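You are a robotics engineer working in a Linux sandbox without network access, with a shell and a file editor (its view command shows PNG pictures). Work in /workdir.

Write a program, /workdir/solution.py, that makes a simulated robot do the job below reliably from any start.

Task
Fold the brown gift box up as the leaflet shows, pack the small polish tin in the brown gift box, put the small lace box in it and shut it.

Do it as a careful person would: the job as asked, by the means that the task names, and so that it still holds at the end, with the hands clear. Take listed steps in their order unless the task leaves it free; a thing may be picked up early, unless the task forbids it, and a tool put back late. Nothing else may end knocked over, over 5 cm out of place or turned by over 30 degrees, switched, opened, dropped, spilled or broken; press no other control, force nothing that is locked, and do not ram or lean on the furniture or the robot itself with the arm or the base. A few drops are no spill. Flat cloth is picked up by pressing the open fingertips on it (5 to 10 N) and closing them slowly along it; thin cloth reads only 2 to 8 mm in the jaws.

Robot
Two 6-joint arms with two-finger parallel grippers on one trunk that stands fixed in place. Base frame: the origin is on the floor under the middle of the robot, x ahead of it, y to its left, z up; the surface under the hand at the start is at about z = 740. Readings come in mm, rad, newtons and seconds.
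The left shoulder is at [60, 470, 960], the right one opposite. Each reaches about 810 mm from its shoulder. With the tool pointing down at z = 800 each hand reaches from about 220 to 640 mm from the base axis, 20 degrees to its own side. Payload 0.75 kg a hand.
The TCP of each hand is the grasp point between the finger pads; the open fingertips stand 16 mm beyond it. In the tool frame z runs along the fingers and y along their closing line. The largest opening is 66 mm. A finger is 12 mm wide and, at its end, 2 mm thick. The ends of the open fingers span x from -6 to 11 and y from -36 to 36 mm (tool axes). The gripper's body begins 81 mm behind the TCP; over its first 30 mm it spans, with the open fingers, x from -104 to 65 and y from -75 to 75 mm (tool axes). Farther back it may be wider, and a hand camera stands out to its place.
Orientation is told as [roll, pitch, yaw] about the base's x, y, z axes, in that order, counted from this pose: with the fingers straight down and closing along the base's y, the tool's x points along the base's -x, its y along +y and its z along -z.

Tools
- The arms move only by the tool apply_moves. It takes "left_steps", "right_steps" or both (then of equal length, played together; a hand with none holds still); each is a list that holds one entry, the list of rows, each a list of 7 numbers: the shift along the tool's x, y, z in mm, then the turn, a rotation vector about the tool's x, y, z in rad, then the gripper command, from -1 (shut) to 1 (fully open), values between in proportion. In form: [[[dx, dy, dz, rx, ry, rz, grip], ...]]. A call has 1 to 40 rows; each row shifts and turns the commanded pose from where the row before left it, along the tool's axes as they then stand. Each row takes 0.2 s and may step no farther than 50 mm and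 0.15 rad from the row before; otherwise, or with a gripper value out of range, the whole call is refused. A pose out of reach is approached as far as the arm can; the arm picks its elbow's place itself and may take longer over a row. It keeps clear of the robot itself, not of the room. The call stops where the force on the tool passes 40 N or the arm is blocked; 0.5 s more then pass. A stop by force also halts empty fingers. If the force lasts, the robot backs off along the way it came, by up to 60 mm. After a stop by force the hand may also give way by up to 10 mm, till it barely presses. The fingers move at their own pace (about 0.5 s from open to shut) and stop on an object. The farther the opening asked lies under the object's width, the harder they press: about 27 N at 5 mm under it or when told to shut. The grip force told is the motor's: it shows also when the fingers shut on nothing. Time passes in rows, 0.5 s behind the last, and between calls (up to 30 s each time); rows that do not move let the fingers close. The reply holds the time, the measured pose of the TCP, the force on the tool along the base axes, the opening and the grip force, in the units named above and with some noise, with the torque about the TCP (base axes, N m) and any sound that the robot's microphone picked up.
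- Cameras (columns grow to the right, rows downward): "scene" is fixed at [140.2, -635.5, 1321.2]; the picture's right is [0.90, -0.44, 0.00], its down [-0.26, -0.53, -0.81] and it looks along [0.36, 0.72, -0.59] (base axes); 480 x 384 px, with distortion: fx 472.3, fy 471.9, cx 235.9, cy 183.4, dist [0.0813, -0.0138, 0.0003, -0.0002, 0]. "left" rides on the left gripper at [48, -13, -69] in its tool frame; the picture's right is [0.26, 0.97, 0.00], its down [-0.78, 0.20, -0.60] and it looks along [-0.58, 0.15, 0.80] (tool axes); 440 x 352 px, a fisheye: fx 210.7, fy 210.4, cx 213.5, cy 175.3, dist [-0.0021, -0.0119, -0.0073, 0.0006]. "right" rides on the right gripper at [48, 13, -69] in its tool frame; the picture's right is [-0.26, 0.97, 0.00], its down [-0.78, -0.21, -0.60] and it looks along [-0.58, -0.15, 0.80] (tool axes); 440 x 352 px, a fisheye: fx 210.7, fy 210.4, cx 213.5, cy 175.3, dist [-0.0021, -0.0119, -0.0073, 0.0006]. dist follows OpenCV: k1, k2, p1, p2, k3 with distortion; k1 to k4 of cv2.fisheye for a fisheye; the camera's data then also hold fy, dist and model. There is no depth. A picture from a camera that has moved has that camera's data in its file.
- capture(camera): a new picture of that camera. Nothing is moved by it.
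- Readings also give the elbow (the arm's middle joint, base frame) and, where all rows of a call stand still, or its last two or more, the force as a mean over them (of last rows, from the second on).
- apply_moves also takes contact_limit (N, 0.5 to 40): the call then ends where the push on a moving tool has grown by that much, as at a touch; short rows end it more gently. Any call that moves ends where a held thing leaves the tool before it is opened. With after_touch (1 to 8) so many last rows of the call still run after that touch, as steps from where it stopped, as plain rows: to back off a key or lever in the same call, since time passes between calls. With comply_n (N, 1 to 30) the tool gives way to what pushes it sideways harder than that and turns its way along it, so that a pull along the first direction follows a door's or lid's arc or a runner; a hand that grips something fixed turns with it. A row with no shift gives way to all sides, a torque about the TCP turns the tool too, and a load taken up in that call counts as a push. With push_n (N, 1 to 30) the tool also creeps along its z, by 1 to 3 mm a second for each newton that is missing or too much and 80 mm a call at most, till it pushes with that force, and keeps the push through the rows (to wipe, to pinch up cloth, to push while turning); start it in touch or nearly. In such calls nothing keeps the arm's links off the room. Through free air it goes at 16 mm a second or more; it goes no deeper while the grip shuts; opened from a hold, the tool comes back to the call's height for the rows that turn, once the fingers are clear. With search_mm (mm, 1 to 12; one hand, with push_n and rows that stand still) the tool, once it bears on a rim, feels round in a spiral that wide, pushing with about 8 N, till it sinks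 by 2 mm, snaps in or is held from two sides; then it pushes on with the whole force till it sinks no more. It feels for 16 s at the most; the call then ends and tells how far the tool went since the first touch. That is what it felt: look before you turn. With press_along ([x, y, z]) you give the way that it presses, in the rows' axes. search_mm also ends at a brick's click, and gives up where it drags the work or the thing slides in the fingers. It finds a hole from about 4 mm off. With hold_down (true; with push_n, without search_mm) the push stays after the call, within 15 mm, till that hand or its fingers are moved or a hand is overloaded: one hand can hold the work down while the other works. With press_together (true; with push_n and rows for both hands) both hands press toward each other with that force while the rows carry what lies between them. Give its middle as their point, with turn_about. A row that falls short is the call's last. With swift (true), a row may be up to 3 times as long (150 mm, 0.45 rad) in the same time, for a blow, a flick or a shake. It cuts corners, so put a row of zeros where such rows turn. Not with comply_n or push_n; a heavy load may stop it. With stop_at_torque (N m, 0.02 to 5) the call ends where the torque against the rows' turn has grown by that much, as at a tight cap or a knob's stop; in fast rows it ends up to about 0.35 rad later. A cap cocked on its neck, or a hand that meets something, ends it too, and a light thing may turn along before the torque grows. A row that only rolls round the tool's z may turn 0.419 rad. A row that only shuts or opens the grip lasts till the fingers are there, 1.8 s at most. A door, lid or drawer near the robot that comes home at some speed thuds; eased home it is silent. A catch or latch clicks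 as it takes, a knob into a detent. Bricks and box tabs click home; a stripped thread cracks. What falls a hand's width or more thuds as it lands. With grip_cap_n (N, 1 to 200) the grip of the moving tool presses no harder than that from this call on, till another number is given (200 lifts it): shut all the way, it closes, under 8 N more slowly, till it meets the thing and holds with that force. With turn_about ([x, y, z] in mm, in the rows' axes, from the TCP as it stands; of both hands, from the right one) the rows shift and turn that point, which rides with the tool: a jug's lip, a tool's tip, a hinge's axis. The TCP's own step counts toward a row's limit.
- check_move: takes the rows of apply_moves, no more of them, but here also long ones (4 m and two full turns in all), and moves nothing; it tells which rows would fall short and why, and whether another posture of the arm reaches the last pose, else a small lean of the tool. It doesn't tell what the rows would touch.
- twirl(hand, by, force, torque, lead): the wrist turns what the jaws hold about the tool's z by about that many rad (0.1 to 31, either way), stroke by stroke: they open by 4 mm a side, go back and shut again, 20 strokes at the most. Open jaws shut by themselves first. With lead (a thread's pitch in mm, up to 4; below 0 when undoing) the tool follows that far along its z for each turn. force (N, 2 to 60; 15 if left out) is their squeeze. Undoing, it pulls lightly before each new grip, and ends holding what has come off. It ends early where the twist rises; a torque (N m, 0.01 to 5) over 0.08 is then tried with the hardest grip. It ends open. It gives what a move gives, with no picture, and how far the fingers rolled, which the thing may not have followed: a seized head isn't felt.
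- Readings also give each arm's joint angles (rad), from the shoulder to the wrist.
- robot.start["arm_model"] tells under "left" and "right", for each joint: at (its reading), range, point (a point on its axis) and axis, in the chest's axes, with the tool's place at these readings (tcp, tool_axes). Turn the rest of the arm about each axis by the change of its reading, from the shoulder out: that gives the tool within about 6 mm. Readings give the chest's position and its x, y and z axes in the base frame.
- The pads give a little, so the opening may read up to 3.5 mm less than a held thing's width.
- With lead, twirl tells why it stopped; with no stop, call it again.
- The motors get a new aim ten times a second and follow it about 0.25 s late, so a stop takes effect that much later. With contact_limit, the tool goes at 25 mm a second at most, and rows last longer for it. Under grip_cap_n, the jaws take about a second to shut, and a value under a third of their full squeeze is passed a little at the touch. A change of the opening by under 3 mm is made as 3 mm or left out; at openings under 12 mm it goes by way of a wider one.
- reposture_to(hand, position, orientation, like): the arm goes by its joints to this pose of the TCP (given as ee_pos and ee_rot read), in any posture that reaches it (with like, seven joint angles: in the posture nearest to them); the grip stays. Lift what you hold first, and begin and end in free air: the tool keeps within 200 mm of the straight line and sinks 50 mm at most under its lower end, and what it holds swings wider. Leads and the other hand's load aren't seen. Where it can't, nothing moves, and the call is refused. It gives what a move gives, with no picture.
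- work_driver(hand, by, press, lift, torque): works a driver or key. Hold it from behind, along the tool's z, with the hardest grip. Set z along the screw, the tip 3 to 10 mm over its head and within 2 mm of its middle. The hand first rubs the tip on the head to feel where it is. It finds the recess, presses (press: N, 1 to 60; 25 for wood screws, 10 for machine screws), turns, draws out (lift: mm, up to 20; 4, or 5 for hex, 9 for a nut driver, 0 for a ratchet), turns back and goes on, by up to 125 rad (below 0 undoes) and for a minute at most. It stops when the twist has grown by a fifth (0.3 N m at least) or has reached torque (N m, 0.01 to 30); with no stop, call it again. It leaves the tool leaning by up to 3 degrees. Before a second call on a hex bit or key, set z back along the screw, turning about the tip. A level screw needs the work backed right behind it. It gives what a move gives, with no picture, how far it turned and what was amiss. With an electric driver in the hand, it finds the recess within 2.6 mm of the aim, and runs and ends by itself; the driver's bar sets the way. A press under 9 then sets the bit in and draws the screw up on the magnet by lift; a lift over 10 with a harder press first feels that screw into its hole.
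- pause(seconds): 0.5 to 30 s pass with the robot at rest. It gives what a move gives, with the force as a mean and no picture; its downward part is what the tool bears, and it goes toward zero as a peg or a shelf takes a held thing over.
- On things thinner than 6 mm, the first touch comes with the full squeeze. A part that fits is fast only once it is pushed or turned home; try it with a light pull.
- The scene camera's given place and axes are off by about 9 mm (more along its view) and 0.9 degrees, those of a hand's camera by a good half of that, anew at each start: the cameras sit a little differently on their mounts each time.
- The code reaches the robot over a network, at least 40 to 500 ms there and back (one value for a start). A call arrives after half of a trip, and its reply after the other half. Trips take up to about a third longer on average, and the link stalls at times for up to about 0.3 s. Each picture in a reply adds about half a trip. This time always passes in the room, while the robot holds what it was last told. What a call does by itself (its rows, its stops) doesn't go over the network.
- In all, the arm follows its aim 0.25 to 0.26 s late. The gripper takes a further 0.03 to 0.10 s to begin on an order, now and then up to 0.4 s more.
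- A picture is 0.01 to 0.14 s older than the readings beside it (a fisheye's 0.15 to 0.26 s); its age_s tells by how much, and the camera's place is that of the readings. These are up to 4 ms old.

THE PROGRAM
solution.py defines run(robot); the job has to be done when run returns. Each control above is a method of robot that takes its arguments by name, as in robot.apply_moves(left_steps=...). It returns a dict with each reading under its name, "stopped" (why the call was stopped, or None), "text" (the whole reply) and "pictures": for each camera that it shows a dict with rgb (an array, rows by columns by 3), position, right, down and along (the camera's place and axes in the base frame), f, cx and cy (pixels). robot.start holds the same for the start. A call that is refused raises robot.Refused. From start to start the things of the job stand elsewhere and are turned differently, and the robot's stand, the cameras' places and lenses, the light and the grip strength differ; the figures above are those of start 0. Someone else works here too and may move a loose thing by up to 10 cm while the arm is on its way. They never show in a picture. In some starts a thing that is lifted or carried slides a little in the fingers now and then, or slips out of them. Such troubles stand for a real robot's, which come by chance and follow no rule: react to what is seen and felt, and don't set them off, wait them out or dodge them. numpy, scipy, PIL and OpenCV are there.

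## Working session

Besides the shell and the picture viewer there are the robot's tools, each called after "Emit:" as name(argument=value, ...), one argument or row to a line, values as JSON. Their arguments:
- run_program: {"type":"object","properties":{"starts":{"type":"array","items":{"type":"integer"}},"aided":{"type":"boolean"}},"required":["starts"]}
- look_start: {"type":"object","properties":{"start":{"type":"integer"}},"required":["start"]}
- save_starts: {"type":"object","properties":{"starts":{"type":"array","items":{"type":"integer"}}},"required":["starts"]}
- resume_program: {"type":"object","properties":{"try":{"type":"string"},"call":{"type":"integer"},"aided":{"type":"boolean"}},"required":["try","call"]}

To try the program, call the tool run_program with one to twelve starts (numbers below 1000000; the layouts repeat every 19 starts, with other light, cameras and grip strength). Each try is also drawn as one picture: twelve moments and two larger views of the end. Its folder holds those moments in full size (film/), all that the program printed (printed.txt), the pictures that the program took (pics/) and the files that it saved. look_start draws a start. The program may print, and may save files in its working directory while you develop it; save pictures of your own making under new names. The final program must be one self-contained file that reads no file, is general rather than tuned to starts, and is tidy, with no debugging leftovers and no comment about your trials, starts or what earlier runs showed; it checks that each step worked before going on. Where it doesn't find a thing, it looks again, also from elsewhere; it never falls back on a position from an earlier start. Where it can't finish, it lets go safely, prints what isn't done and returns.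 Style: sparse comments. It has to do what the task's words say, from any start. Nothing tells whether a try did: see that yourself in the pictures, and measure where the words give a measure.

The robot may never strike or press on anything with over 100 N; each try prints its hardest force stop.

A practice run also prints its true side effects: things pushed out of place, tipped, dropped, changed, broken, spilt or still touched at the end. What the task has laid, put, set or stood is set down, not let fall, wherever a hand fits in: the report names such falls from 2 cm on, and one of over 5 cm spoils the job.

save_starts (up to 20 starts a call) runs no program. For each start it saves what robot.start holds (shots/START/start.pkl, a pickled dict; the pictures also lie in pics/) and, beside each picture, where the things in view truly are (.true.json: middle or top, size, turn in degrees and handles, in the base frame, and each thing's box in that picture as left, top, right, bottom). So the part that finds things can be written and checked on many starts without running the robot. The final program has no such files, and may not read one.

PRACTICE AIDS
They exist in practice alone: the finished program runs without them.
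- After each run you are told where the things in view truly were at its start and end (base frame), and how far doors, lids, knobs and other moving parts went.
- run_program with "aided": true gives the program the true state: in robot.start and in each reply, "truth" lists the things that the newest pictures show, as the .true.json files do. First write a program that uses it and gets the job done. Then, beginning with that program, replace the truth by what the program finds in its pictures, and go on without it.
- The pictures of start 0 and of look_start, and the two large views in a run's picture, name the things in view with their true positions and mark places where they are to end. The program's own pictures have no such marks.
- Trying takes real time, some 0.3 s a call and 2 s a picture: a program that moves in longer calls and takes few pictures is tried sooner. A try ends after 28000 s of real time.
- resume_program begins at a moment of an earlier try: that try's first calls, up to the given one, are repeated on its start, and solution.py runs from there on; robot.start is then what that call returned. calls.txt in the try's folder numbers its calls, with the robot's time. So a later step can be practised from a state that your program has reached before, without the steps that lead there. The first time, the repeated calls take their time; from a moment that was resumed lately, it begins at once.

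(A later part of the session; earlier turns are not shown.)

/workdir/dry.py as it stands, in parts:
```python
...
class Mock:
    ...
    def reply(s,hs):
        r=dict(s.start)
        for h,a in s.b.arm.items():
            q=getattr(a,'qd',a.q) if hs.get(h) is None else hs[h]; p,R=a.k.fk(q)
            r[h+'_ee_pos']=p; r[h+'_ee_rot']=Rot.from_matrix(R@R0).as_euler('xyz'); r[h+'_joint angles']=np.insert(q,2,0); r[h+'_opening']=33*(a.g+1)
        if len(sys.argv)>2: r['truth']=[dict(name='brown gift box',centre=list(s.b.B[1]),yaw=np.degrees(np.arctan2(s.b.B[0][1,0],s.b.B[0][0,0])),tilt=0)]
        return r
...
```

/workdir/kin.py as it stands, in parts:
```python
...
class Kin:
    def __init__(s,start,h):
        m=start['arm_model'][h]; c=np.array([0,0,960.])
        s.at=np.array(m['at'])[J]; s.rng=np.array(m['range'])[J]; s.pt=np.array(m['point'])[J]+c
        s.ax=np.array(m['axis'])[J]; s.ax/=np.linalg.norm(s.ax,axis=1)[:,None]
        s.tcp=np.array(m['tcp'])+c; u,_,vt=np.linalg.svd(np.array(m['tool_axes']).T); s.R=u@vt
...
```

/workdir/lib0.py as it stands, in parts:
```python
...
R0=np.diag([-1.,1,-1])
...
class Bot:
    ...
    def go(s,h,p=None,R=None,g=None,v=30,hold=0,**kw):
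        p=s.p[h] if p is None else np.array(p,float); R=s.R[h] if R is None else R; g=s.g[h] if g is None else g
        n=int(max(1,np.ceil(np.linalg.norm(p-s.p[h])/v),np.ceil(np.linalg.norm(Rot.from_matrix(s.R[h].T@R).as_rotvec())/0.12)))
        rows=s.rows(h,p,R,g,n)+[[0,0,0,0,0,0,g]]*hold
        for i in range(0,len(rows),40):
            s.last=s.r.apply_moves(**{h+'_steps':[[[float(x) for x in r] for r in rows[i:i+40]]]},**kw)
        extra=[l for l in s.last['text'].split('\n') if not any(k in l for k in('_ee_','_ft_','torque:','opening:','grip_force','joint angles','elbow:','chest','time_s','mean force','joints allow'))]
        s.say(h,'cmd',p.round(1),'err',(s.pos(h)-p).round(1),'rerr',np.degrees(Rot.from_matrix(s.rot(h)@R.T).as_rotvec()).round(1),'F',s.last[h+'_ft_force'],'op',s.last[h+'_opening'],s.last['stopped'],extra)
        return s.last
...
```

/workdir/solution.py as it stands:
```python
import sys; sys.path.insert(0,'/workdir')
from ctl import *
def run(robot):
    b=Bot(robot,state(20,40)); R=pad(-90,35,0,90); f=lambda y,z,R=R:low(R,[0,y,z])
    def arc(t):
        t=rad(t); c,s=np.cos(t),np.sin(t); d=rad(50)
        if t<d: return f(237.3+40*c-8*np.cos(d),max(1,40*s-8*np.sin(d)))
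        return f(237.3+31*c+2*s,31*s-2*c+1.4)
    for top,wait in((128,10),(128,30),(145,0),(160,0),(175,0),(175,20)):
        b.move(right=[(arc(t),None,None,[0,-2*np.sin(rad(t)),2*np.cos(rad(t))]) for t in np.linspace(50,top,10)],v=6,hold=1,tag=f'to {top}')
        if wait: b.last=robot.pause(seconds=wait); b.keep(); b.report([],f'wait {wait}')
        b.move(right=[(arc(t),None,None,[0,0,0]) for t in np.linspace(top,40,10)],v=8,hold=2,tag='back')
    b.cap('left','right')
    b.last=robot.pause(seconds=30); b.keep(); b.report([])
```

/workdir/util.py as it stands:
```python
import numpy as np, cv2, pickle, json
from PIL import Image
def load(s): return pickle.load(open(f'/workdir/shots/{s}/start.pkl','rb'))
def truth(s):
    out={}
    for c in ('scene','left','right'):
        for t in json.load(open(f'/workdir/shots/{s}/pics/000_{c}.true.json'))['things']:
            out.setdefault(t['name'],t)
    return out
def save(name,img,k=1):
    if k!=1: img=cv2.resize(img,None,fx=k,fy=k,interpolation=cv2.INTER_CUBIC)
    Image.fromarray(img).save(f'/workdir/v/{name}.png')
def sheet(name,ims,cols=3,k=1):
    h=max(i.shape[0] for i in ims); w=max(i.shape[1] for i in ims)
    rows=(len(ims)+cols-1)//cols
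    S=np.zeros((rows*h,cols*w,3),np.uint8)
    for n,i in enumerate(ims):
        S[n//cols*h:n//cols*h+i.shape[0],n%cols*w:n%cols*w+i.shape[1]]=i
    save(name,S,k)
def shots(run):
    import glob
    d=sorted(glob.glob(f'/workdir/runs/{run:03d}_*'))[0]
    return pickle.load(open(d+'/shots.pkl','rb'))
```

```bash
cd /workdir
mkdir -p src old && mv an*.py lib0.py old/ 
cat > src/a_geom.py <<'E'
"""Folds the gift box, packs the tin and the lace box, and shuts it. Lengths in mm, forces in N."""
import itertools

import cv2
import numpy as np
from scipy.ndimage import map_coordinates
from scipy.optimize import least_squares
from scipy.spatial.transform import Rotation

rad, deg, norm = np.radians, np.degrees, np.linalg.norm
HANDS = ('left', 'right')
OTHER = {'left': 'right', 'right': 'left'}
UP = np.array([0., 0, 1])
DOWN = np.diag([-1., 1, -1])
TABLE = 740.


class Trouble(Exception):
    """A step can't be done as things stand."""


def turn(axis, angle):
    angle = np.asarray(angle, float)
    i, j = (axis + 1) % 3, (axis + 2) % 3
    R = np.zeros(angle.shape + (3, 3))
    R[..., axis, axis] = 1
    R[..., i, i] = R[..., j, j] = np.cos(angle)
    R[..., j, i] = np.sin(angle)
    R[..., i, j] = -np.sin(angle)
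    return R


def from_vec(v):
    return cv2.Rodrigues(np.array(v, float))[0]


def to_vec(R):
    return Rotation.from_matrix(R).as_rotvec()


def unit(v):
    return np.asarray(v, float) / norm(v)


def wrap(a):
    return (a + np.pi) % (2 * np.pi) - np.pi


def grid(*axes):
    return np.array(list(itertools.product(*axes)), float)


def aim(azimuth, tilt, lean=0., spin=0.):
    """Tool axes for fingers tilted toward an azimuth and leaning across it, in degrees."""
    return turn(2, rad(azimuth)) @ turn(1, -rad(tilt)) @ turn(0, rad(lean)) @ DOWN @ turn(2, rad(spin))


def block(low, high, R=np.eye(3), origin=(0, 0, 0)):
    low, high = np.array(low, float), np.array(high, float)
    return R, R @ (low + high) / 2 + origin, (high - low) / 2


def distance_to(blocks, points):
    d = np.full(points.shape[:-1], 999.)
    for R, middle, half in blocks:
        e = np.abs((points - middle) @ R) - half
        d = np.minimum(d, norm(np.maximum(e, 0), axis=-1) + np.minimum(e.max(-1), 0))
    return d


# The blank as it lies flat: front wall toward -y, lid toward +y.
CARD = 2.8
LID_CREASE = 114.4


def mirrored(half):
    return half + [(-x, y) for x, y in half[::-1]]


def make_panels():
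    """name: (parent, a point of the crease, outward azimuth, outline)"""
    panels = {
        'base': (None, (0, 0), 90, mirrored([(86.6, -66.6), (86.6, 66.6)])),
        'front wall': ('base', (0, -66.6), -90, mirrored([(85, -66.6), (85, -114.7)])),
        'wall top': ('front wall', (0, -114.7), -90, mirrored([(83, -114.7), (83, -121.3)])),
        'inner wall': ('wall top', (0, -121.3), -90, mirrored([(82.5, -121.3), (80, -167.5)])),
        'back wall': ('base', (0, 66.6), 90, mirrored([(85, 66.6), (85, LID_CREASE)])),
        'lid': ('back wall', (0, LID_CREASE), 90, mirrored([(82.1, LID_CREASE), (82.1, 237.3)])),
        'lid flap': ('lid', (0, 237.3), 90, mirrored([(77, 237.3), (66, 277)]))}
    for name, s in (('right', 1), ('left', -1)):
        def flip(points):
            return [(s * x, y) for x, y in points]
        side = name + ' side'
        panels[side] = ('base', (s * 86.6, 0), 90 - 90 * s, flip([(86.6, -63), (134.3, -63), (134.3, 63), (86.6, 63)]))
        panels[name + ' front ear'] = (side, (s * 111, -63), -90, flip(
            [(89.5, -63), (89.5, -123), (123, -123), (132.5, -105), (132.5, -63)]))
        panels[name + ' back ear'] = (side, (s * 111, 63), 90, flip(
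            [(89.5, 63), (89.5, 118), (122, 118), (132.5, 99.5), (132.5, 63)]))
        panels[name + ' lid wing'] = ('lid', (s * 82.1, 189), 90 - 90 * s, flip(
            [(82.1, 119), (88, 121), (100, 129), (111, 142), (121.5, 164), (121.5, 215), (82.1, 229.5)]))
    return {k: (parent, np.array([*at, 0.]), turn(2, rad(out - 90)), np.c_[np.array(line, float), np.zeros(len(line))])
            for k, (parent, at, out, line) in panels.items()}


PANELS = make_panels()
CREASES = [k for k in PANELS if k != 'base']


def length_of(name):
    _, at, axes, line = PANELS[name]
    return ((line - at) @ axes[:, 1]).max()


class Box:
    """Place on the table, rock about the lid's crease, and the creases' angles in degrees."""

    def __init__(self, x, y, yaw):
        self.v = dict(x=x, y=y, yaw=yaw, z=0., rock=0., roll=0., **{k: 0. for k in CREASES})

    def __getitem__(self, key):
        return self.v[key]

    def but(self, changes):
        box = Box(0, 0, 0)
        box.v = {**self.v, **changes}
        return box

    def axes(self):
        return turn(2, rad(self['yaw']))

    def at(self, point):
        """A point given in the frame of the blank lying flat, z from the table."""
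        return np.asarray(point, float) @ self.axes().T + [self['x'], self['y'], TABLE]

    def frames(self):
        R = self.axes() @ turn(0, -rad(self['rock'])) @ turn(1, rad(self['roll']))
        frames = {'base': (R, self.at([0, LID_CREASE, CARD / 2 + self['z']]) - R[:, 1] * LID_CREASE)}
        for name in CREASES:
            parent, at, axes, _ = PANELS[name]
            Rp, tp = frames[parent]
            R = Rp @ axes @ turn(0, rad(self[name])) @ axes.T
            frames[name] = R, tp + Rp @ at - R @ at
        return frames

    def on(self, name, point):
        R, t = self.frames()[name]
        return np.asarray(point, float) @ R.T + t

    def blocks(self, without=()):
        return [block(PANELS[k][3].min(0) - UP * CARD / 2, PANELS[k][3].max(0) + UP * CARD / 2, R, t)
                for k, (R, t) in self.frames().items() if k not in without]
E
cat > src/b_arm.py <<'E'


TIP = np.array([3., 0, 16])
WIDE = 66.
UPPER, FORE, HAND = np.array([60., 0, 300]), 300., 200.
FLANGE = turn(1, -np.pi / 2) @ DOWN
STIFFNESS = np.array([130, 275, 230, 30, 37, 15.])
PLATFORM = block((-300, -700, 600), (183, 700, 843))

# Balls that cover a hand: x, y, z, radius, share of the half opening in y, and slack where it has to come close.
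BALLS = np.array(
    [(x, s * y, z, r, s, slack) for s in (1, -1) for x, y, z, r, slack in (
        (3, 2, 10, 4, 22), (-2, 5, -1, 6, 12), (8, 5, -1, 6, 12), (-6, 8.5, -15, 8, 6), (10, 8.5, -15, 8, 6),
        (-10, 14, -35, 11, 0), (13, 14, -35, 11, 0), (-17, 17, -56, 12, 0), (19, 17, -56, 12, 0))]
    + [(0, y, -84, 20, 0, 0) for y in (-57, -28, 0, 28, 57)]
    + [(48, 13, -76, 16, 0, 0), (48, -13, -76, 16, 0, 0), (28, 0, -100, 20, 0, 0), (-78, 0, -100, 31, 0, 0),
       (-45, 0, -108, 22, 0, 0), (0, 0, -122, 38, 0, 0), (0, 0, -165, 32, 0, 0), (0, 0, -200, 36, 0, 0)], float)
FOREARM = np.array([.2, .4, .6])
RADII = np.r_[BALLS[:, 3], 32 + 0 * FOREARM]
SLACK = np.r_[BALLS[:, 5], 0 * FOREARM]


class Arm:
    """One arm's kinematics, and commands that make up for its soft, sticking joints."""

    def __init__(self, start, hand):
        self.hand = hand
        model = start['arm_model'][hand]
        self.shoulder = np.array(model['point'][1]) + [0, 0, round(start['chest position'][2], -1)]
        self.limits = np.delete(np.array(model['range']), 2, 0)
        self.offset = np.zeros(6)
        self.lag = np.array([[-2.5, 5.5, 0, -3, -3, -2], [2.5, 47.5, 11, 2, 5, 2]]) / 1000
        self.sense = np.zeros(6, int)
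        self.read(start)
        self.width = WIDE
        self.settle()

    def read(self, reply):
        R = Rotation.from_euler('xyz', reply[self.hand + '_ee_rot']).as_matrix() @ DOWN
        self.q = self.solve(reply[self.hand + '_ee_pos'] + R @ TIP, R)[0]
        self.opening = reply[self.hand + '_opening']

    def settle(self):
        """The command is the measured pose again, as after a stop."""
        self.wanted, self.sent, self.force = self.q.copy(), self.pose(self.q), np.zeros(3)

    def links(self, q):
        waist = turn(2, -q[0])
        elbow = self.shoulder + waist @ turn(1, q[1]) @ UPPER
        fore = waist @ turn(1, q[1] + q[2] - np.pi / 2)
        wrist = elbow + FORE * fore[:, 0]
        rolled = fore @ turn(0, -q[3])
        R = rolled @ turn(1, q[4]) @ turn(0, -q[5]) @ FLANGE
        axes = np.array([-UP, waist[:, 1], waist[:, 1], -fore[:, 0], rolled[:, 1], -R[:, 2]])
        return wrist + R @ (TIP + HAND * UP), R, axes, np.array([self.shoulder] * 2 + [elbow] + [wrist] * 3)

    def pose(self, q):
        return self.links(q)[:2]

    def tip(self):
        return self.pose(self.q + self.offset)

    def goal(self):
        return self.pose(self.wanted + self.offset)

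    def solve(self, p, R):
        """Joint angles for the middle of the fingertips, the reach to spare, the elbow and the wrist."""
        wrist = p - R @ (TIP + HAND * UP)
        d = wrist - self.shoulder
        r, z, upper = np.hypot(d[..., 0], d[..., 1]), d[..., 2], norm(UPPER)
        span = np.hypot(r, z)
        a = np.arctan2(r, z) - np.arccos(np.clip((upper ** 2 + span ** 2 - FORE ** 2) / (2 * upper * span), -1, 1))
        b = np.arctan2(r - upper * np.sin(a), z - upper * np.cos(a))
        heading = np.arctan2(d[..., 1], d[..., 0])
        M = np.swapaxes(turn(2, heading) @ turn(1, b - np.pi / 2), -1, -2) @ R @ FLANGE.T
        lift = a - np.arctan2(UPPER[0], UPPER[2])
        q = np.stack([-heading, lift, b - lift, -np.arctan2(M[..., 1, 0], -M[..., 2, 0]),
                      np.arccos(np.clip(M[..., 0, 0], -1, 1)), -np.arctan2(M[..., 0, 1], M[..., 0, 2])], -1)
        room = np.minimum(q + .0 - self.offset - self.limits[:, 0], self.limits[:, 1] - q + self.offset).min(-1)
        spare = np.minimum(np.minimum(600 - span, (room - .03) * 300), (q[..., 4] - .3) * 300)
        elbow = self.shoulder + upper * np.stack([np.sin(a) * np.cos(heading), np.sin(a) * np.sin(heading), np.cos(a)], -1)
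        return q, spare, elbow, wrist

    def balls(self, p, R, width):
        local = BALLS[:, :3] - TIP + np.asarray(width, float)[..., None, None] / 2 * BALLS[:, 4:5] * [0, 1, 0]
        _, _, elbow, wrist = self.solve(p, R)
        fore = wrist[..., None, :] + (elbow - wrist)[..., None, :] * FOREARM[:, None]
        return np.concatenate([p[..., None, :] + local @ np.swapaxes(R, -1, -2), fore], -2)

    def trailing(self, q):
        p, R, axes, at = self.links(q)
        masses = ((.8, (at[1] + at[2]) / 2), (.9, (at[2] + at[3]) / 2), (.9, p - 146 * R[:, 2]))
        load = sum(m * axes[1] @ np.cross(c - at[1], -9.81e-3 * UP) for m, c in masses)
        lag = self.lag[self.sense, np.arange(6)]
        lag[1] += (load - 8.7) * (.0015, .0043)[self.sense[1]]
        return lag

    def row(self, q, width, force):
        p, _, axes, at = self.links(q + self.offset)
        give = np.cross(axes, p - at) / 1000 / STIFFNESS[:, None]
        step = q - self.wanted + .3 * give @ (force - self.force)
        self.sense = np.where(abs(step) > 2e-4, step < 0, self.sense).astype(int)
        self.wanted, self.width, self.force = q, width, force
        command = np.clip(q - self.trailing(q) + give @ force, self.limits[:, 0] + .004, self.limits[:, 1] - .004)
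        (p0, R0), (p1, R1) = self.sent, self.pose(command)
        shift, spin = R0.T @ (p1 - R1 @ TIP - p0) + TIP, to_vec(R0.T @ R1)
        share = min(1, 48 / (norm(shift) + 1e-9), .145 / (norm(spin) + 1e-9))
        R1 = R0 @ from_vec(spin * share)
        self.sent = p0 + R0 @ (shift * share - TIP) + R1 @ TIP, R1
        return [*map(float, shift * share), *map(float, spin * share), float(np.clip(2 * width / WIDE - 1, -1, 1))]

    def learn(self):
        error = self.wanted - self.q
        short = (error < 0) == self.sense
        self.lag[self.sense, np.arange(6)] -= np.clip(error, -.02, .02) * np.where(short, .8, .7)
        return np.where(short | (abs(error) < .0015), self.wanted, self.q)
E
cat > /tmp/t.py <<'E'
import sys; sys.path.insert(0,'/workdir')
exec(open('/workdir/src/a_geom.py').read()+open('/workdir/src/b_arm.py').read())
from util import load
for s in (0,3,8):
  st=load(s)
  for h in HANDS:
    a=Arm(st,h); print(np.round(a.q-np.delete(st[h+'_joint angles'],2),4), np.round(a.links(a.q)[3][2]-st[h+'_elbow'],1), np.round(a.tip()[0]-a.tip()[1]@TIP-st[h+'_ee_pos'],2))
E
python3 /tmp/t.py
```

```text
[ 0.0007 -0.0018  0.0016  0.0002 -0.0003  0.0009] [ 0.6 -0.3  0.1] [ 0. -0.  0.]
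[-2.1958e+00 -1.9000e-03  1.1000e-03  1.0000e-03 -6.0000e-04 -2.1935e+00] [-0.5  0.6  0. ] [0. 0. 0.]
[-0.0002 -0.002   0.0013 -0.0008  0.0008  0.0008] [-0.6  0.3 -0.4] [ 0.  0. -0.]
[-2.0418e+00 -4.5000e-03  5.9000e-03  3.0000e-04 -1.9000e-03 -2.0377e+00] [-0.6 -0.   0.2] [-0. -0.  0.]
[-0.0022 -0.0017  0.0007  0.0008  0.0001  0.0001] [-0.1  0.2  0.5] [-0.  0. -0.]
[-0.6564 -0.0031  0.0017  0.0016 -0.0019 -0.6517] [-0.4  0.1 -0. ] [0. 0. 0.]
```

```bash
cd /workdir && python3 -c "
from util import *
m=load(0)['arm_model']['right']; print(m['at'],m['axis'],m['range'])"
sed -i 's/q + .0 - self.offset/q - self.offset/' src/b_arm.py
cat > src/c_move.py <<'E'


def to(p=None, R=None, width=None, force=None):
    """A waypoint of the fingertips' middle; what is left out stays as it is."""
    return p, R, width, force


def hover(p, R):
    return p + 50 * UP - 50 * R[..., 2]


def clearance(centres, blocks, balls=None, slack=SLACK):
    d = np.minimum(distance_to(blocks, centres), centres[..., 2] - TABLE) + slack
    if balls is not None:
        points = balls.reshape(-1, 3).astype(np.float32)
        radii = np.resize(RADII, len(points)).astype(np.float32)
        flat = centres.reshape(-1, 3).astype(np.float32)
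        near = [np.sqrt(np.maximum((c * c).sum(1)[:, None] - 2 * c @ points.T + (points * points).sum(1), 0)) - radii
                for c in np.array_split(flat, 1 + len(flat) // 4000)]
        d = np.minimum(d, np.concatenate([n.min(1) for n in near]).reshape(d.shape) - 4)
    return (d - RADII).min(-1)


class Mover:
    def __init__(self, robot):
        self.robot = robot
        self.arm = {h: Arm(robot.start, h) for h in HANDS}
        self.fixtures = [PLATFORM]

    def heard(self, reply):
        for arm in self.arm.values():
            arm.read(reply)
        return reply

    def send(self, rows, **options):
        for i in range(0, max(map(len, rows.values())), 40):
            steps = {h + '_steps': [r[i:i + 40]] for h, r in rows.items()}
            reply = self.heard(self.robot.apply_moves(**steps, **options))
            if reply['stopped'] or 'out of reach' in reply['text']:
                for h in rows:
                    self.arm[h].settle()
                raise Trouble('move cut short: ' + str(reply['stopped'] or 'out of reach'))
        return reply

    def move(self, paths, step=20., rest=0, exact=False, **options):
        """Straight lines through each hand's waypoints; step is the length of a row."""
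        paths = {h: w if isinstance(w, list) else [w] for h, w in paths.items()}
        now = {h: (*self.arm[h].goal(), self.arm[h].width, self.arm[h].force) for h in paths}
        dense = {h: [] for h in paths}
        for i in range(max(map(len, paths.values()))):
            then = {h: [a if b is None else np.array(b, float) for a, b in zip(now[h], w[min(i, len(w) - 1)])]
                    for h, w in paths.items()}
            n = int(np.ceil(max(max(norm(then[h][0] - now[h][0]) / step, norm(then[h][3] - now[h][3]) / 4, 1e-3,
                                    norm(to_vec(now[h][1].T @ then[h][1])) / min(.1, step / 100),
                                    abs(then[h][2] - now[h][2]) / (2 * step)) for h in paths)))
            for h in paths:
                (p0, R0, w0, f0), (p1, R1, w1, f1) = now[h], then[h]
                spin = to_vec(R0.T @ R1)
                for t in np.arange(1, n + 1) / n:
                    q, spare = self.arm[h].solve(p0 + (p1 - p0) * t, R0 @ from_vec(spin * t))[:2]
                    if spare < -8:
                        raise Trouble(f'out of the {h} arm\'s reach')
                    dense[h].append((q - self.arm[h].offset, w0 + (w1 - w0) * t, f0 + (f1 - f0) * t))
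            now = then
        reply = self.send({h: [self.arm[h].row(*d) for d in way + way[-1:] * rest] for h, way in dense.items()}, **options)
        if exact:
            self.trim(paths)
        return reply

    def trim(self, hands):
        """In free air: takes out what the tips are off."""
        for _ in range(2):
            rows = {}
            for h in hands:
                arm = self.arm[h]
                if norm(arm.tip()[0] - arm.goal()[0]) > 1.2:
                    q, arm.wanted = arm.wanted, arm.learn()
                    rows[h] = [arm.row(q, arm.width, arm.force)]
            if rows:
                self.send(rows)

    def pause(self, seconds):
        self.heard(self.robot.pause(seconds=seconds))

    def balls_of(self, hand):
        arm = self.arm[hand]
        return arm.balls(*arm.goal(), arm.width)

    def choose(self, hand, ways, Rs, width, liking, blocks, balls=None):
        """Of the ways (each with its tool axes), the one with most reach and room to spare."""
        arm = self.arm[hand]
        spare = arm.solve(ways, Rs[:, None])[1].min(1)
        cost = liking + 3 * np.exp(-np.maximum(spare, 0) / 12)
        order = [i for i in np.argsort(cost) if spare[i] > 0]
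        best, least = None, np.inf
        for first in range(0, len(order), 100):
            some = np.array(order[first:first + 100])
            if cost[some[0]] >= least:
                break
            room = clearance(arm.balls(ways[some], Rs[some, None], width), blocks + self.fixtures, balls).min(1)
            total = np.where(room > 0, cost[some] + 4 * np.exp(-np.maximum(room, 0) / 7), np.inf)
            if total.min() < least:
                best, least = some[total.argmin()], total.min()
        if best is None:
            raise Trouble(f'no clear pose for the {hand} hand')
        return best, least

    def travel(self, hand, p, R, width, blocks):
        """By the joints from one pose in free air to another, over the top if need be."""
        arm = self.arm[hand]
        ends = [arm.goal(), (p, R)]
        other, best = self.balls_of(OTHER[hand]), None
        for lift, back in ((0, 0), (40, 0), (80, 20), (40, 80), (140, 50), (100, 150), (200, 150), (40, 220)):
            between = [(a + lift * UP + back * unit((arm.shoulder - a) * [1, 1, 0]), A) for a, A in ends]
            solved = [arm.solve(*pose) for pose in [ends[0], *between, ends[1]]]
            if min(s[1] for s in solved[1:]) < -8:
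                continue
            way = []
            for (a, *_), (b, *_) in zip(solved, solved[1:]):
                n = int(np.ceil(max(abs(b - a)[:3].max() / .06, abs(b - a)[3:].sum() / .13)))
                way += [a + (b - a) * (i + 1) / n for i in range(n)]
            way = way or [solved[-1][0]]
            poses = [np.array(x) for x in zip(*map(arm.pose, way))]
            room = clearance(arm.balls(*poses, max(width, arm.width)), blocks + self.fixtures, other, 0).min()
            if best is None or room > best[0] + 3:
                best = room, way
            if room > 12:
                break
        if best is None or best[0] < -6:
            raise Trouble(f'no clear way for the {hand} hand')
        self.send({hand: [arm.row(q - arm.offset, width, np.zeros(3)) for q in best[1]]})

    def anchor(self, hand):
        """Ties the command to a known pose again; the hand is in free air."""
        arm = self.arm[hand]
        p, R = arm.pose(arm.wanted - arm.trailing(arm.wanted))
        angles = Rotation.from_matrix(R @ DOWN).as_euler('xyz')
        self.heard(self.robot.reposture_to(hand=hand, position=list(map(float, p - R @ TIP)),
                                           orientation=list(map(float, angles))))
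        arm.sent = p, R
E
cat > src/e_fold.py <<'E'


PRESS = 9.
STANCES = grid(range(-180, 180, 20), (5, 15, 25, 35, 45), range(-180, 180, 45))


def family(name):
    return [k for k in PANELS if k == name or PANELS[k][0] and PANELS[k][0] in family_of_parent(k, name)]


def family_of_parent(k, name):
    chain = []
    while PANELS[k][0]:
        k = PANELS[k][0]
        chain.append(k)
    return chain if name in chain else []


class Folder(Seer):
    def crease_frame(self, name):
        """Axes along the crease, outward and up, and its middle on the table."""
        _, at, axes, _ = PANELS[name]
        return self.box.axes() @ axes, self.box.at(at)

    def home(self, *hands):
        for hand in hands:
            arm = self.arm[hand]
            centre = self.box.at([0, 30, 0])
            away = unit((arm.shoulder - centre) * [1, 1, 0])
            p = centre + away * 190 + 190 * UP
            self.travel(hand, p, aim(deg(np.arctan2(-away[1], -away[0])), 0), WIDE, self.box.blocks())

    def rise(self, *hands):
        paths = {}
        for hand in hands:
            p, R = self.arm[hand].goal()
            paths[hand] = [to(force=np.zeros(3)), to(p + 50 * UP), to(hover(p, R))]
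        self.move(paths, 12)

    def plan_press(self, hand, spots, blocks, balls):
        """Where and how the shut fingers can press one of the spots."""
        Rs = aim(STANCES[:, 0], STANCES[:, 1], 0, STANCES[:, 2])
        liking = np.tile(STANCES[:, 1] / 60, len(spots)) + np.repeat(np.arange(len(spots)) * .05, len(Rs))
        low = 5 * abs(Rs[:, 2, 0]) + 2 * abs(Rs[:, 2, 1])
        p = (np.array(spots)[:, None] + low[:, None] * UP).reshape(-1, 3)
        Rs = np.tile(Rs, (len(spots), 1, 1))
        i, cost = self.choose(hand, np.stack([p, p + 50 * UP, hover(p, Rs)], 1), Rs, 0., liking, blocks, balls)
        return p[i], Rs[i], cost

    def press(self, hand, p, R, force=PRESS, slow=14):
        self.travel(hand, hover(p, R), R, 0., self.box.blocks())
        self.move({hand: [to(p + 50 * UP), to(p + slow * UP)]}, 15)
        self.move({hand: [to(p), to(force=-force * UP)]}, 5, rest=1)

    def scoops(self, name, tilts, places):
        """Tool axes with one pad facing the crease, and that finger's tip from the tips' middle at full width."""
        axes, _ = self.crease_frame(name)
        c = grid((-25, 0, 25), tilts, range(-45, 46, 15), (-90, 90), places)
        Rs = axes @ aim(c[:, 0] - 90, c[:, 1], c[:, 2], c[:, 3])
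        finger = Rs[:, :, 1] * np.sign(Rs[:, :, 1] @ axes[:, 1])[:, None]
        return c, Rs, finger

    @staticmethod
    def under(length, angle, tilt):
        """Where the tip is, outward and up from the crease, with the panel on it at this angle."""
        t, ramp = rad(angle), rad(85 - tilt)
        slope = np.minimum(t * 0 + ramp, np.pi) if False else np.where(t < ramp, ramp, t)
        out = length * np.cos(t) - 12 * np.cos(slope) + CARD / 2 * np.sin(t)
        return out, np.maximum(1, length * np.sin(t) - 12 * np.sin(slope) + CARD / 2 * (1 - np.cos(t)))

    def plan_crease(self, name, hand, top, raised, places, spots, length=None):
        """The folding hand's tool axes and path, and the holding hand's pose."""
        length = length or length_of(name)
        axes, origin = self.crease_frame(name)
        parent, at, local, _ = PANELS[name]
        flat = self.flat_under(name)
        c, Rs, finger = self.scoops(name, (20, 28, 36, 44), places)
        drop = 5 * abs(Rs[:, 2, 0])

        def middle(out, up):
            return origin + np.stack([c[:, 4], out + 0 * drop, up + drop], -1) @ axes.T - finger * WIDE / 2

        edge = raised.on(name, at + np.c_[c[:, 4], c[:, 4] * 0 + length_of(name), c[:, 4] * 0] @ local.T)
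        edge = (edge - origin) @ axes
        gap = -finger[:, 2] * WIDE
        entry = np.maximum(edge[:, 2] - np.maximum(gap / 2, 13), 1)
        inward = np.minimum(9, (edge[:, 2] - entry) * np.tan(rad(c[:, 1] + 5)) + 1)
        outside = middle(edge[:, 1] + 14, entry)
        way = [hover(outside, Rs), outside + 50 * UP, outside, middle(edge[:, 1] - inward, entry)]
        angles = np.linspace(20, top, int(top / 10))
        arc = np.stack([middle(*self.under(length, t, c[:, 1])) for t in angles], 1)
        liking = abs(c[:, 0]) / 50 + abs(c[:, 1] - 32) / 40 + abs(c[:, 2]) / 90 + np.maximum(0, 22 - edge[:, 2]) / 6
        liking += np.where(gap < 19, 9, 0)
        blocks = flat.blocks(family(name)) + raised.blocks(family(name) + ['base', parent])
        i, cost = self.choose(hand, np.concatenate([np.stack(way, 1), arc[:, ::3], arc[:, -1:]], 1), Rs, WIDE, liking, blocks)
        swept = self.arm[hand].balls(np.r_[arc[i, ::2], arc[i, -1:]], Rs[i], WIDE)
        blocks = flat.blocks([parent]) + [b for t in (60, 100, 140, top) if t <= top
                                          for b in flat.but({name: t}).blocks(set(PANELS) - set(family(name)))]
        hold = self.plan_press(OTHER[hand], self.box.at([(*s, CARD) for s in spots]), blocks, swept)
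        return dict(R=Rs[i], way=[w[i] for w in way], arc=arc[i], angles=angles, hold=hold[:2], cost=cost + hold[2],
                    seat=middle(*self.under(length, 12, c[:, 1]))[i], choice=c[i])

    def flat_under(self, name):
        """The box as it stands while the panel's parent is pressed to the table."""
        if PANELS[name][0] == 'lid':
            return self.box.but({'rock': max(self.box['lid'] - 6, 0), 'lid': max(self.box['lid'] - 6, 0)})
        return self.box.but({'rock': 0})

    def crease(self, name, hand, top, dwell, places, spots, length=None):
        """Gets a finger under the panel and folds it over while the other hand holds its parent down."""
        other, rest = OTHER[hand], self.box
        rocking = PANELS[name][0] == 'base' and self.box[name] < 18
        raised = self.flat_under('lid flap') if rocking else self.box
        plan = self.plan_crease(name, hand, top, raised, places, spots, length)
        if rocking:
            balls = self.arm[hand].balls(np.array(plan['way']), plan['R'], WIDE)
            lid = self.box.at([(x, y, CARD) for y in (165, 145, 190) for x in (0, 35, -35, 65, -65)])
            p, R, _ = self.plan_press(other, lid, raised.blocks(['lid']), balls)
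            self.press(other, p, R, 4, 40)
            self.box = raised
            self.look(hand)
            rest = self.box.but({'rock': 0, 'lid': rest['lid']})
            plan = self.plan_crease(name, hand, top, self.box, places, spots, length)
        self.note(name, plan['choice'], round(plan['cost'], 1))
        way, R = plan['way'], plan['R']
        self.travel(hand, way[0], R, WIDE, self.box.blocks())
        self.move({hand: [to(way[1]), to(way[2])]}, 12, exact=True)
        self.move({hand: to(way[3])}, 6)
        if rocking:
            p, R = self.arm[other].goal()
            self.move({other: [to(force=np.zeros(3)), to(p + 50 * UP), to(hover(p, R))], hand: [to(), to(plan['seat'])]}, 6)
        elif self.box[name] < 18:
            self.move({hand: to(plan['seat'])}, 6)
        self.box = rest
        self.press(other, *plan['hold'], slow=35)
        self.box = self.flat_under(name)
        axes, _ = self.crease_frame(name)
        ahead = [(p, rad(t)) for p, t in zip(plan['arc'], plan['angles']) if t > self.box[name] - 10]
        self.move({hand: [to(p, force=2 * axes @ [0, -np.sin(t), np.cos(t)]) for p, t in ahead]}, 7, rest=1)
        self.note('top')
        if dwell:
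            self.pause(dwell)
        stays = max(.55 * top - 4, self.box[name])
        back = [p for p, t in zip(plan['arc'], plan['angles']) if t > stays - 35][::-1]
        self.move({hand: [to(p, force=np.zeros(3)) for p in back]}, 9)
        self.move({hand: to(back[-1] + 8 * axes[:, 1])})
        self.rise(hand)
        self.rise(other)
        self.box = rest.but({name: stays})
        self.home(hand, other)
        self.look()

    def raise_lid(self):
        """Lifts the lid by friction on its edge till its crease keeps an angle."""
        axes, origin = self.crease_frame('lid')
        c, Rs, finger = self.scoops('lid', (12, 18), (0, 25, -25, 45, -45))
        drop = 5 * abs(Rs[:, 2, 0])
        reach = length_of('lid') + length_of('lid flap')

        def middle(radius, t):
            at = np.stack([c[:, 4], radius * np.cos(t) + 0 * drop, radius * np.sin(t) + drop], -1)
            return origin + at @ axes.T - finger * WIDE / 2

        angles = rad([0, 5, 10, 20, 30, 40, 48, 55])
        outside = middle(reach + 9, 0)
        ways = np.stack([hover(outside, Rs), outside + 15 * UP, outside] + [middle(reach - .5, t) for t in angles]
                        + [middle(reach + 30, angles[-1])], 1)
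        liking = abs(c[:, 0]) / 20 + abs(c[:, 2]) / 15 + abs(c[:, 4]) / 100
        i, _ = self.choose('right', ways, Rs, WIDE, liking, [])
        blocks = self.box.but({'lid': 60}).blocks(['back wall', 'base'])
        spots = self.box.at([(x, 88, CARD) for x in (0, 30, -30, 60)])
        p, R, _ = self.plan_press('left', spots, blocks, self.arm['right'].balls(ways[i, 2:], Rs[i], WIDE))
        self.note('lid', c[i])
        self.press('left', p, R, 10)
        self.travel('right', ways[i, 0], Rs[i], WIDE, self.box.blocks())
        self.move({'right': to(ways[i, 1])}, exact=True)
        self.move({'right': to(ways[i, 2])}, 5)
        self.move({'right': to(ways[i, 3], force=-5 * axes[:, 1] - UP)}, 3, rest=1)
        self.move({'right': [to(p, force=-5 * axes @ [0, np.cos(t), np.sin(t)]) for p, t in zip(ways[i, 4:], angles[1:])]}, 7)
        self.note('top')
        self.move({'right': [to(force=np.zeros(3)), to(ways[i, -1])]}, 10)
        self.rise('left')
        self.box = self.box.but({'lid': 20})
        self.home('right', 'left')
        self.look()

    def drag(self, x, y, yaw):
        """Takes the lid's flap by its faces and slides the blank to a new place."""
        goal = self.box.but({'x': x, 'y': y, 'yaw': yaw})
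        axes, _ = self.crease_frame('lid flap')
        c, Rs, _ = self.scoops('lid flap', (44, 52), (0, 25, -25, 45, -45))
        p = self.box.on('lid flap', np.c_[c[:, 4], c[:, 4] * 0 + 260, c[:, 4] * 0])
        lifted = p + 25 * UP - 12 * axes[:, 1]
        spin = goal.axes() @ self.box.axes().T
        end = (lifted - self.box.at([0, 0, 0])) @ spin.T + goal.at([0, 0, 0])
        liking = abs(c[:, 0]) / 15 + abs(c[:, 2]) / 40 + abs(c[:, 4]) / 100
        arm = self.arm['right']
        there = np.minimum(arm.solve(end, spin @ Rs)[1], clearance(arm.balls(end, spin @ Rs, 40.), self.fixtures))
        liking += np.where(there > 5, 0, 50)
        i, cost = self.choose('right', np.stack([hover(p, Rs) - 30 * UP, p, lifted], 1), Rs, 40., liking, [])
        self.note('drag', c[i], cost)
        self.travel('right', hover(p[i], Rs[i]) - 30 * UP, Rs[i], 44., self.box.blocks())
        self.move({'right': to(p[i])}, 10)
        self.move({'right': to(lifted[i], width=0)}, 5, rest=3)
        self.move({'right': to(end[i], spin @ Rs[i])}, 6, rest=1)
        self.note('there')
        p, R = arm.goal()
        self.move({'right': [to(p - 25 * UP + 12 * goal.axes()[:, 1], width=30)]}, 5)
        p, R = arm.goal()
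        self.move({'right': [to(p - 45 * R[:, 2], width=44), to(hover(p, R) - 20 * R[:, 2])]}, 10)
        self.box = goal
        self.home('right', 'left')
        self.look()
E
python3 - <<'E'
s=open('/workdir/src/e_fold.py').read()
a=s.index('def family(name)'); b=s.index('class Folder')
s=s[:a]+'''def family(name):
    """A panel with all that hang on it."""
    return [name] + [k for child in CREASES if PANELS[child][0] == name for k in family(child)]


'''+s[b:]
s=s.replace("np.minimum(t * 0 + ramp, np.pi) if False else np.where(t < ramp, ramp, t)","np.maximum(t, ramp)")
open('/workdir/src/e_fold.py','w').write(s)
E
cat > src/d_see.py <<'E'


class Seer(Mover):
    def note(self, *words):
        pass
E
cat > dev.py <<'E'
"""harness: truth-based looks, logging, checkpoints"""
import sys,glob,pickle,os,time,traceback
SRC=''.join(open(f).read() for f in sorted(glob.glob('/workdir/src/*.py')))
open('/tmp/all.py','w').write(SRC); exec(compile(SRC,'/tmp/all.py','exec'))
np.set_printoptions(precision=1,suppress=True,linewidth=200)
DRY=bool(os.environ.get('DRY'))
def from_truth(t,box):
    t={x['name'][15:] or 'base':x for x in t if x['name'].startswith('brown gift box') and 'inside' not in x['name']}
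    box=box.but({k:x['now'] for k,x in t.items() if 'now' in x})
    if 'base' in t: box=box.but({'x':t['base']['centre'][0],'y':t['base']['centre'][1],'yaw':t['base']['yaw']%360})
    keys=['x','y','yaw','z','rock','roll']
    def res(v):
        F=box.but(dict(zip(keys,v))).frames(); r=[v[3:]*.01]
        for k,x in t.items():
            if k=='base': r.append(F[k][1]-x['centre'])
            else:
                R,o=F[PANELS[k][0]]; a=R@PANELS[k][2][:,0]; d=x['pivot']-(R@PANELS[k][1]+o); r.append(d-a*(a@d))
        return np.concatenate(r)
    s=least_squares(res,np.array([box[k] for k in keys],float),loss='soft_l1'); return box.but(dict(zip(keys,s.x)))
def short(k): return ''.join(w[0] for w in k.split()) if ' ' in k else k
def show(box): return ' '.join(f'{short(k)}={v:.1f}' if k in('x','y','yaw') else f'{short(k)}={v:.0f}' for k,v in box.v.items() if abs(v)>1.4)
class Spy:
    def __init__(s,robot,n): s.r=robot; s.n=n; s.start=robot.start; s.last=robot.start; s.Refused=getattr(robot,'Refused',Exception); s.sounds=[]
    def __getattr__(s,k):
        def f(**kw):
            r=getattr(s.r,k)(**kw); s.n+=1; s.last=r
            s.sounds+=[l for l in r['text'].split('\n') if any(w in l for w in('sound','click','thud','heard','out of reach'))]
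            return r
        return f
Top=[c for c in list(globals().values()) if isinstance(c,type) and issubclass(c,Mover)][-1]
class Dev(Top):
    truthful=True
    def note(s,*a):
        o=[]
        for h,arm in s.arm.items():
            e=arm.tip()[0]-arm.goal()[0]
            if norm(e)>2: o.append(h[0].upper()+'e'+str(s.box.axes().T@e))
        t=s.robot.last.get('truth')
        print(s.robot.n,*a,*o,'|',show(from_truth(t,s.box)) if t and any('gift' in x['name'] for x in t) else '',*s.robot.sounds,file=LOG,flush=True); s.robot.sounds=[]
    def snap(s,c):
        if DRY: return
        r=s.robot.capture(camera=c); SHOTS.append(dict(cam=c,pic=r['pictures'][c],q={h:a.q.copy() for h,a in s.arm.items()},w={h:a.opening for h,a in s.arm.items()},truth=r.get('truth'),prior=s.box.v,n=s.robot.n))
        pickle.dump(SHOTS,open('shots.pkl','wb')); return r
    def look(s,*hands,**k):
        if not s.truthful: return Top.look(s,*hands,**k)
        if DRY: return
        T=[]
        for h in hands or HANDS: T+=s.snap(h)['truth']
        s.box=from_truth(T,s.box); print(s.robot.n,f'look#{len(SHOTS)-1}',show(s.box),file=LOG,flush=True)
    def mark(s,name):
        d={k:v for k,v in s.__dict__.items() if k!='robot'}
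        MARKS[name]=pickle.dumps((d,s.robot.n)); pickle.dump(MARKS,open('marks.pkl','wb')); print(f'== {name} call {s.robot.n}',file=LOG,flush=True)
SHOTS=[];MARKS={};LOG=None
def rundir(n): return glob.glob(f'/workdir/runs/{n:03d}_*')[0]
def job(robot,run=None,mark=None):
    global LOG; LOG=sys.stdout if DRY else open('log.txt','w')
    if run is None: j=Dev(Spy(robot,0))
    else:
        d,n=pickle.loads(pickle.load(open(rundir(run)+'/marks.pkl','rb'))[mark]); j=Dev.__new__(Dev); j.__dict__.update(d); j.robot=Spy(robot,n)
    if DRY: robot.job=j
    return j
def known0(j):
    j.arm['left'].offset=rad([.7,0,.4,-2,-1.3,3]); j.arm['right'].offset=rad([-.1,.3,-.4,-.1,0,-.2]); j.box=Box(395,29,175)
    j.fixtures+=[block((-97,-210,0),(97,210,60),turn(2,rad(-7)),(719,-6,740)),block((-60,-210,0),(97,210,150),turn(2,rad(-7)),(719,-6,740)),block((-10,-210,0),(97,210,265),turn(2,rad(-7)),(719,-6,740)),block((289,256,740),(343,310,759)),block((500,245,740),(578,325,758))]
    for h in HANDS: j.anchor(h)
    j.home(*HANDS)
E
cat > dry.py <<'E'
"""kinematic dry run of solution.py: python3 dry.py [start]"""
import sys,os,runpy,time
os.environ['DRY']='1'
from util import load
import dev; from dev import *
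class Mock:
    def __init__(s,n): s.start=load(n); s.job=None
    def reply(s,**k):
        r=dict(s.start); r['text']=''; r['stopped']=None
        for h,a in s.job.arm.items():
            p,R=a.pose(a.wanted); r[h+'_ee_pos']=p-R@TIP; r[h+'_ee_rot']=Rotation.from_matrix(R@DOWN).as_euler('xyz'); r[h+'_opening']=max(a.width,2)
        return r
    apply_moves=pause=capture=reposture_to=reply
os.makedirs('/tmp/dry',exist_ok=True); os.chdir('/tmp/dry'); t=time.time()
runpy.run_path('/workdir/solution.py')['run'](Mock(int(sys.argv[1]) if len(sys.argv)>1 else 0)); print('dry ok',round(time.time()-t,1),'s')
E
cat > show.py <<'E'
import sys,glob
from util import *
d=sorted(glob.glob('/workdir/runs/*'))[-1] if len(sys.argv)<2 or sys.argv[1]=='-' else glob.glob(f'/workdir/runs/{int(sys.argv[1]):03d}_*')[0]
print(d); print(open(d+'/log.txt').read()[-6000:])
try:
    S=pickle.load(open(d+'/shots.pkl','rb')); idx=[int(a) for a in sys.argv[2:]] or range(len(S))[-3:]
    ims=[S[i]['pic']['rgb'].copy() for i in idx]
    for i,im in zip(idx,ims): cv2.putText(im,str(i),(3,18),0,.6,(0,255,0),2)
    sheet('a',ims,min(len(ims),3) if len(ims)!=4 else 2)
except Exception as e: print(e)
E
mv ctl.py old/; cat > solution.py <<'E'
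import sys; sys.path.insert(0,'/workdir')
from dev import *
BASE=[(x,y) for y in(0,30,-30,50,-50) for x in(0,25,-25,50,-50,70,-70)]
def run(robot):
    j=job(robot); known0(j); j.look(); j.raise_lid(); j.mark('lid')
    j.drag(430,-30,150); j.mark('drag')
    j.crease('left side','right',172,3,(0,-30,30,50),BASE); j.mark('far')
    j.crease('right side','left',172,3,(0,-30,30,-50),BASE); j.mark('near')
E
python3 dry.py
```

```text
[1.09729, 0.55833, 0.0, 0.82764, -0.00017, 1.76941, 1.09624] [[0.0, 0.0, 1.0], [-0.8899, 0.4561, 0.0], [0.0, 0.0, 0.0], [-0.8899, 0.4561, 0.0], [0.4483, 0.8748, 0.1837], [-0.8899, 0.4561, -0.0001], [-0.0062, -0.0124, -0.9999]] [[-3.05433, 3.05433], [-1.81514, 1.22173], [0.0, 0.0], [0.03491, 3.10669], [-3.05433, 3.05433], [-1.8326, 2.19911], [-3.05433, 3.05433]]
4 lid [ 0. 12.  0. 90.  0.] | 
12 top | 
== lid call 16
16 drag [ 0. 44.  0. 90.  0.] 0.0026034970681009443 | 
20 there | 
== drag call 24
27 left side [  0.  20. -30. -90.   0.] 1.6 | 
35 top | 
== far call 42
45 right side [  0.  28.   0. -90. -30.] 3.0 | 
53 top | 
== near call 60
dry ok 7.8 s
```

```bash
cd /workdir && sed -i 's/rad(\[-.1,.3,-.4,-.1,0,-.2\])/rad([-.1,.3,-.4,.1,0,-.2])/' dev.py && python3 dry.py | tail -1
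```

```text
dry ok 8.2 s
```

Emit:
run_program(
  starts=[0],
  aided=true,
)

```text
start 0: the program ran to its end; ended at 218 s after 77 calls; force stops 0; side effects: none; picture: runs/022_start0/film.png
truly, at the start (base frame, mm): brown gift box middle [395.0, 29.0, 741.0], turned 175.0 degrees; small polish tin middle [316.0, 283.0, 749.0], turned -86.0 degrees; brown gift box inside top [395.0, 28.0, 743.0], turned 175.0 degrees; small lace box middle [538.0, 285.0, 749.0], turned -131.0 degrees; shoe cream jar middle [378.0, 455.0, 766.0], turned -85.0 degrees; shoe cream jar middle [463.0, 455.0, 766.0], turned -100.0 degrees; brown gift box right back ear middle [277.0, -50.0, 741.0], turned to 0.0 degrees (shut 90.0, open 0.0); brown gift box right side middle [285.0, 40.0, 741.0], turned to 0.0 degrees (shut 90.0, open 0.0); shoe cream jar middle [548.0, 455.0, 766.0], turned -70.0 degrees; brown gift box back wall middle [387.0, -61.0, 741.0], turned to -0.0 degrees (shut 90.0, open 0.0); brown gift box right lid wing middle [279.0, -140.0, 741.0], turned to 0.0 degrees (shut 90.0, open 0.0); foot rest middle [403.0, 540.0, 753.0], turned 0.0 degrees; brown gift box lid middle [379.0, -146.0, 741.0], turned to -0.0 degrees (shut 90.0, open 0.0); brown gift box right front ear middle [293.0, 132.0, 741.0], turned to -0.0 degrees (shut 90.0, open 0.0); brown gift box inner wall middle [408.0, 174.0, 741.0], turned to -0.0 degrees (shut 90.0, open 0.0); thumb nut middle [528.0, 540.0, 747.0], turned 0.0 degrees
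truly, at the end (base frame, mm): brown gift box middle [424.0, -32.0, 742.0], turned 155.0 degrees; small polish tin middle [316.0, 283.0, 749.0], turned -86.0 degrees; brown gift box inside top [424.0, -33.0, 743.0], turned 155.0 degrees; small lace box middle [538.0, 285.0, 749.0], turned -131.0 degrees; brown gift box lid flap middle [317.0, -258.0, 784.0], turned to 6.0 degrees (shut 90.0, open 0.0); brown gift box right lid wing middle [259.0, -149.0, 760.0], turned to 0.1 degrees (shut 90.0, open 0.0); brown gift box lid middle [350.0, -189.0, 759.0], turned to 16.7 degrees (shut 90.0, open 0.0); brown gift box right front ear middle [366.0, 98.0, 752.0], turned to 0.1 degrees (shut 90.0, open 0.0); brown gift box right side middle [326.0, 14.0, 752.0], turned to 26.2 degrees (shut 90.0, open 0.0); brown gift box right back ear middle [288.0, -67.0, 752.0], turned to -0.0 degrees (shut 90.0, open 0.0); brown gift box back wall middle [386.0, -114.0, 742.0], turned to -0.0 degrees (shut 90.0, open 0.0); brown gift box left lid wing middle [439.0, -234.0, 760.0], turned to 0.0 degrees (shut 90.0, open 0.0); brown gift box front wall middle [463.0, 50.0, 742.0], turned to 0.8 degrees (shut 90.0, open 0.0); brown gift box wall top middle [475.0, 75.0, 742.0], turned to -0.0 degrees (shut 90.0, open 0.0); brown gift box inner wall middle [486.0, 99.0, 743.0], turned to -0.0 degrees (shut 90.0, open 0.0); brown gift box left back ear middle [486.0, -161.0, 743.0], turned to 1.1 degrees (shut 90.0, open 0.0)
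truly, parts that move: brown gift box right back ear turns from 90 (shut) to 0 (open) degrees: 0 at the start, 0 to 0 on the way, -0 at the end; brown gift box right side turns from 90 (shut) to 0 (open) degrees: 0 at the start, 0 to 50.4 on the way, 26.2 at the end; brown gift box back wall turns from 90 (shut) to 0 (open) degrees: -0 at the start, -1.7 to -0 on the way, -0 at the end; brown gift box right lid wing turns from 90 (shut) to 0 (open) degrees: 0 at the start, 0 to 0.1 on the way, 0.1 at the end; brown gift box lid turns from 90 (shut) to 0 (open) degrees: -0 at the start, -0 to 52.2 on the way, 16.7 at the end; brown gift box right front ear turns from 90 (shut) to 0 (open) degrees: -0 at the start, -0 to 0.2 on the way, 0.1 at the end; brown gift box inner wall turns from 90 (shut) to 0 (open) degrees: -0 at the start, -0 to -0 on the way, -0 at the end; brown gift box front wall turns from 90 (shut) to 0 (open) degrees: -0 at the start, -0 to 1.4 on the way, 0.8 at the end
```

```bash
cd /workdir && python3 show.py
```

```text
/workdir/runs/022_start0
6 look#1 x=395.2 y=29.3 yaw=174.6
6 lid [ 0. 12.  0. 90.  0.] Le[ 0.6 -0.1 -2.2] | x=395.2 y=29.3 yaw=174.6
16 top Le[ 1.6 -3.3 -1.4] Re[ 0.9  2.5 -2.4] | x=394.1 y=31.5 yaw=175.2 lid=52 lf=4
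22 look#3 x=394.2 y=30.6 yaw=175.3 lid=18
== lid call 22
22 drag [ 0. 44.  0. 90.  0.] 0.00586419590639766 | x=394.2 y=30.6 yaw=175.3 lid=18
26 there Le[ 0.9 -2.7  1.6] Re[-1.1 -2.1  2.5] | x=428.8 y=-26.3 yaw=151.2 lid=26 lf=17
32 look#5 x=429.8 y=-25.9 yaw=151.2 lid=20 lf=6
== drag call 32
36 look#6 x=429.6 y=-26.3 yaw=151.3 z=1 rock=10 bw=-2 lid=12 lf=6
36 left side [-25.  28. -30. -90.   0.] 2.0 Le[ 2.4 -0.5 -0.5] | x=429.6 y=-26.3 yaw=151.3 z=1 rock=10 bw=-2 lid=12 lf=6
46 top Le[ 1.8 -4.2 -1.2] Re[ 2.3  2.5 -2.7] | x=419.2 y=-22.1 yaw=153.6 lid=15 lf=6
55 look#8 x=419.2 y=-22.3 yaw=153.6 lid=15 lf=6 ls=91
== far call 55
59 look#9 x=418.9 y=-22.8 yaw=153.4 rock=10 bw=-2 lid=11 lf=6
59 right side [  0.  28.   0. -90.   0.] 1.1 Le[ 2.7 -1.1  1.6] | x=418.9 y=-22.8 yaw=153.4 rock=10 bw=-2 lid=11 lf=6
68 top Le[ 9.4  3.2 -8. ] Re[-9.4  4.5  1. ] | x=427.6 y=-32.8 yaw=154.2 z=11 roll=-7 lid=16 lf=6 rs=50 ls=7
77 look#11 x=424.1 y=-31.8 yaw=154.8 lid=17 lf=6 rs=26
== near call 77
```

```bash
cd /workdir && python3 show.py - 6 7 8 9 >/dev/null; sed -n '33,70p' runs/022_start0/calls.txt | cut -c1-60 | tr '\n' ';'
```

```text
33 77.5 s apply_moves;34 79.3 s apply_moves;35 82.0 s apply_moves;36 82.2 s capture;37 89.3 s apply_moves;38 92.1 s apply_moves;39 93.0 s apply_moves;40 94.1 s apply_moves;41 95.5 s apply_moves;42 100.1 s apply_moves;43 108.8 s apply_moves;44 110.8 s apply_moves;45 113.8 s apply_moves;46 118.9 s apply_moves;47 122.6 s pause;48 125.9 s apply_moves;49 126.8 s apply_moves;50 129.7 s apply_moves;51 133.0 s apply_moves;52 139.9 s apply_moves;53 144.7 s apply_moves;54 144.8 s capture;55 145.1 s capture;56 152.4 s apply_moves;57 154.1 s apply_moves;58 156.8 s apply_moves;59 157.1 s capture;60 164.9 s apply_moves;61 167.6 s apply_moves;62 168.5 s apply_moves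;63 170.0 s apply_moves;64 174.6 s apply_moves;65 182.8 s apply_moves;66 184.5 s apply_moves;67 187.4 s apply_moves;68 192.5 s apply_moves;69 196.2 s pause;70 199.5 s apply_moves;
```

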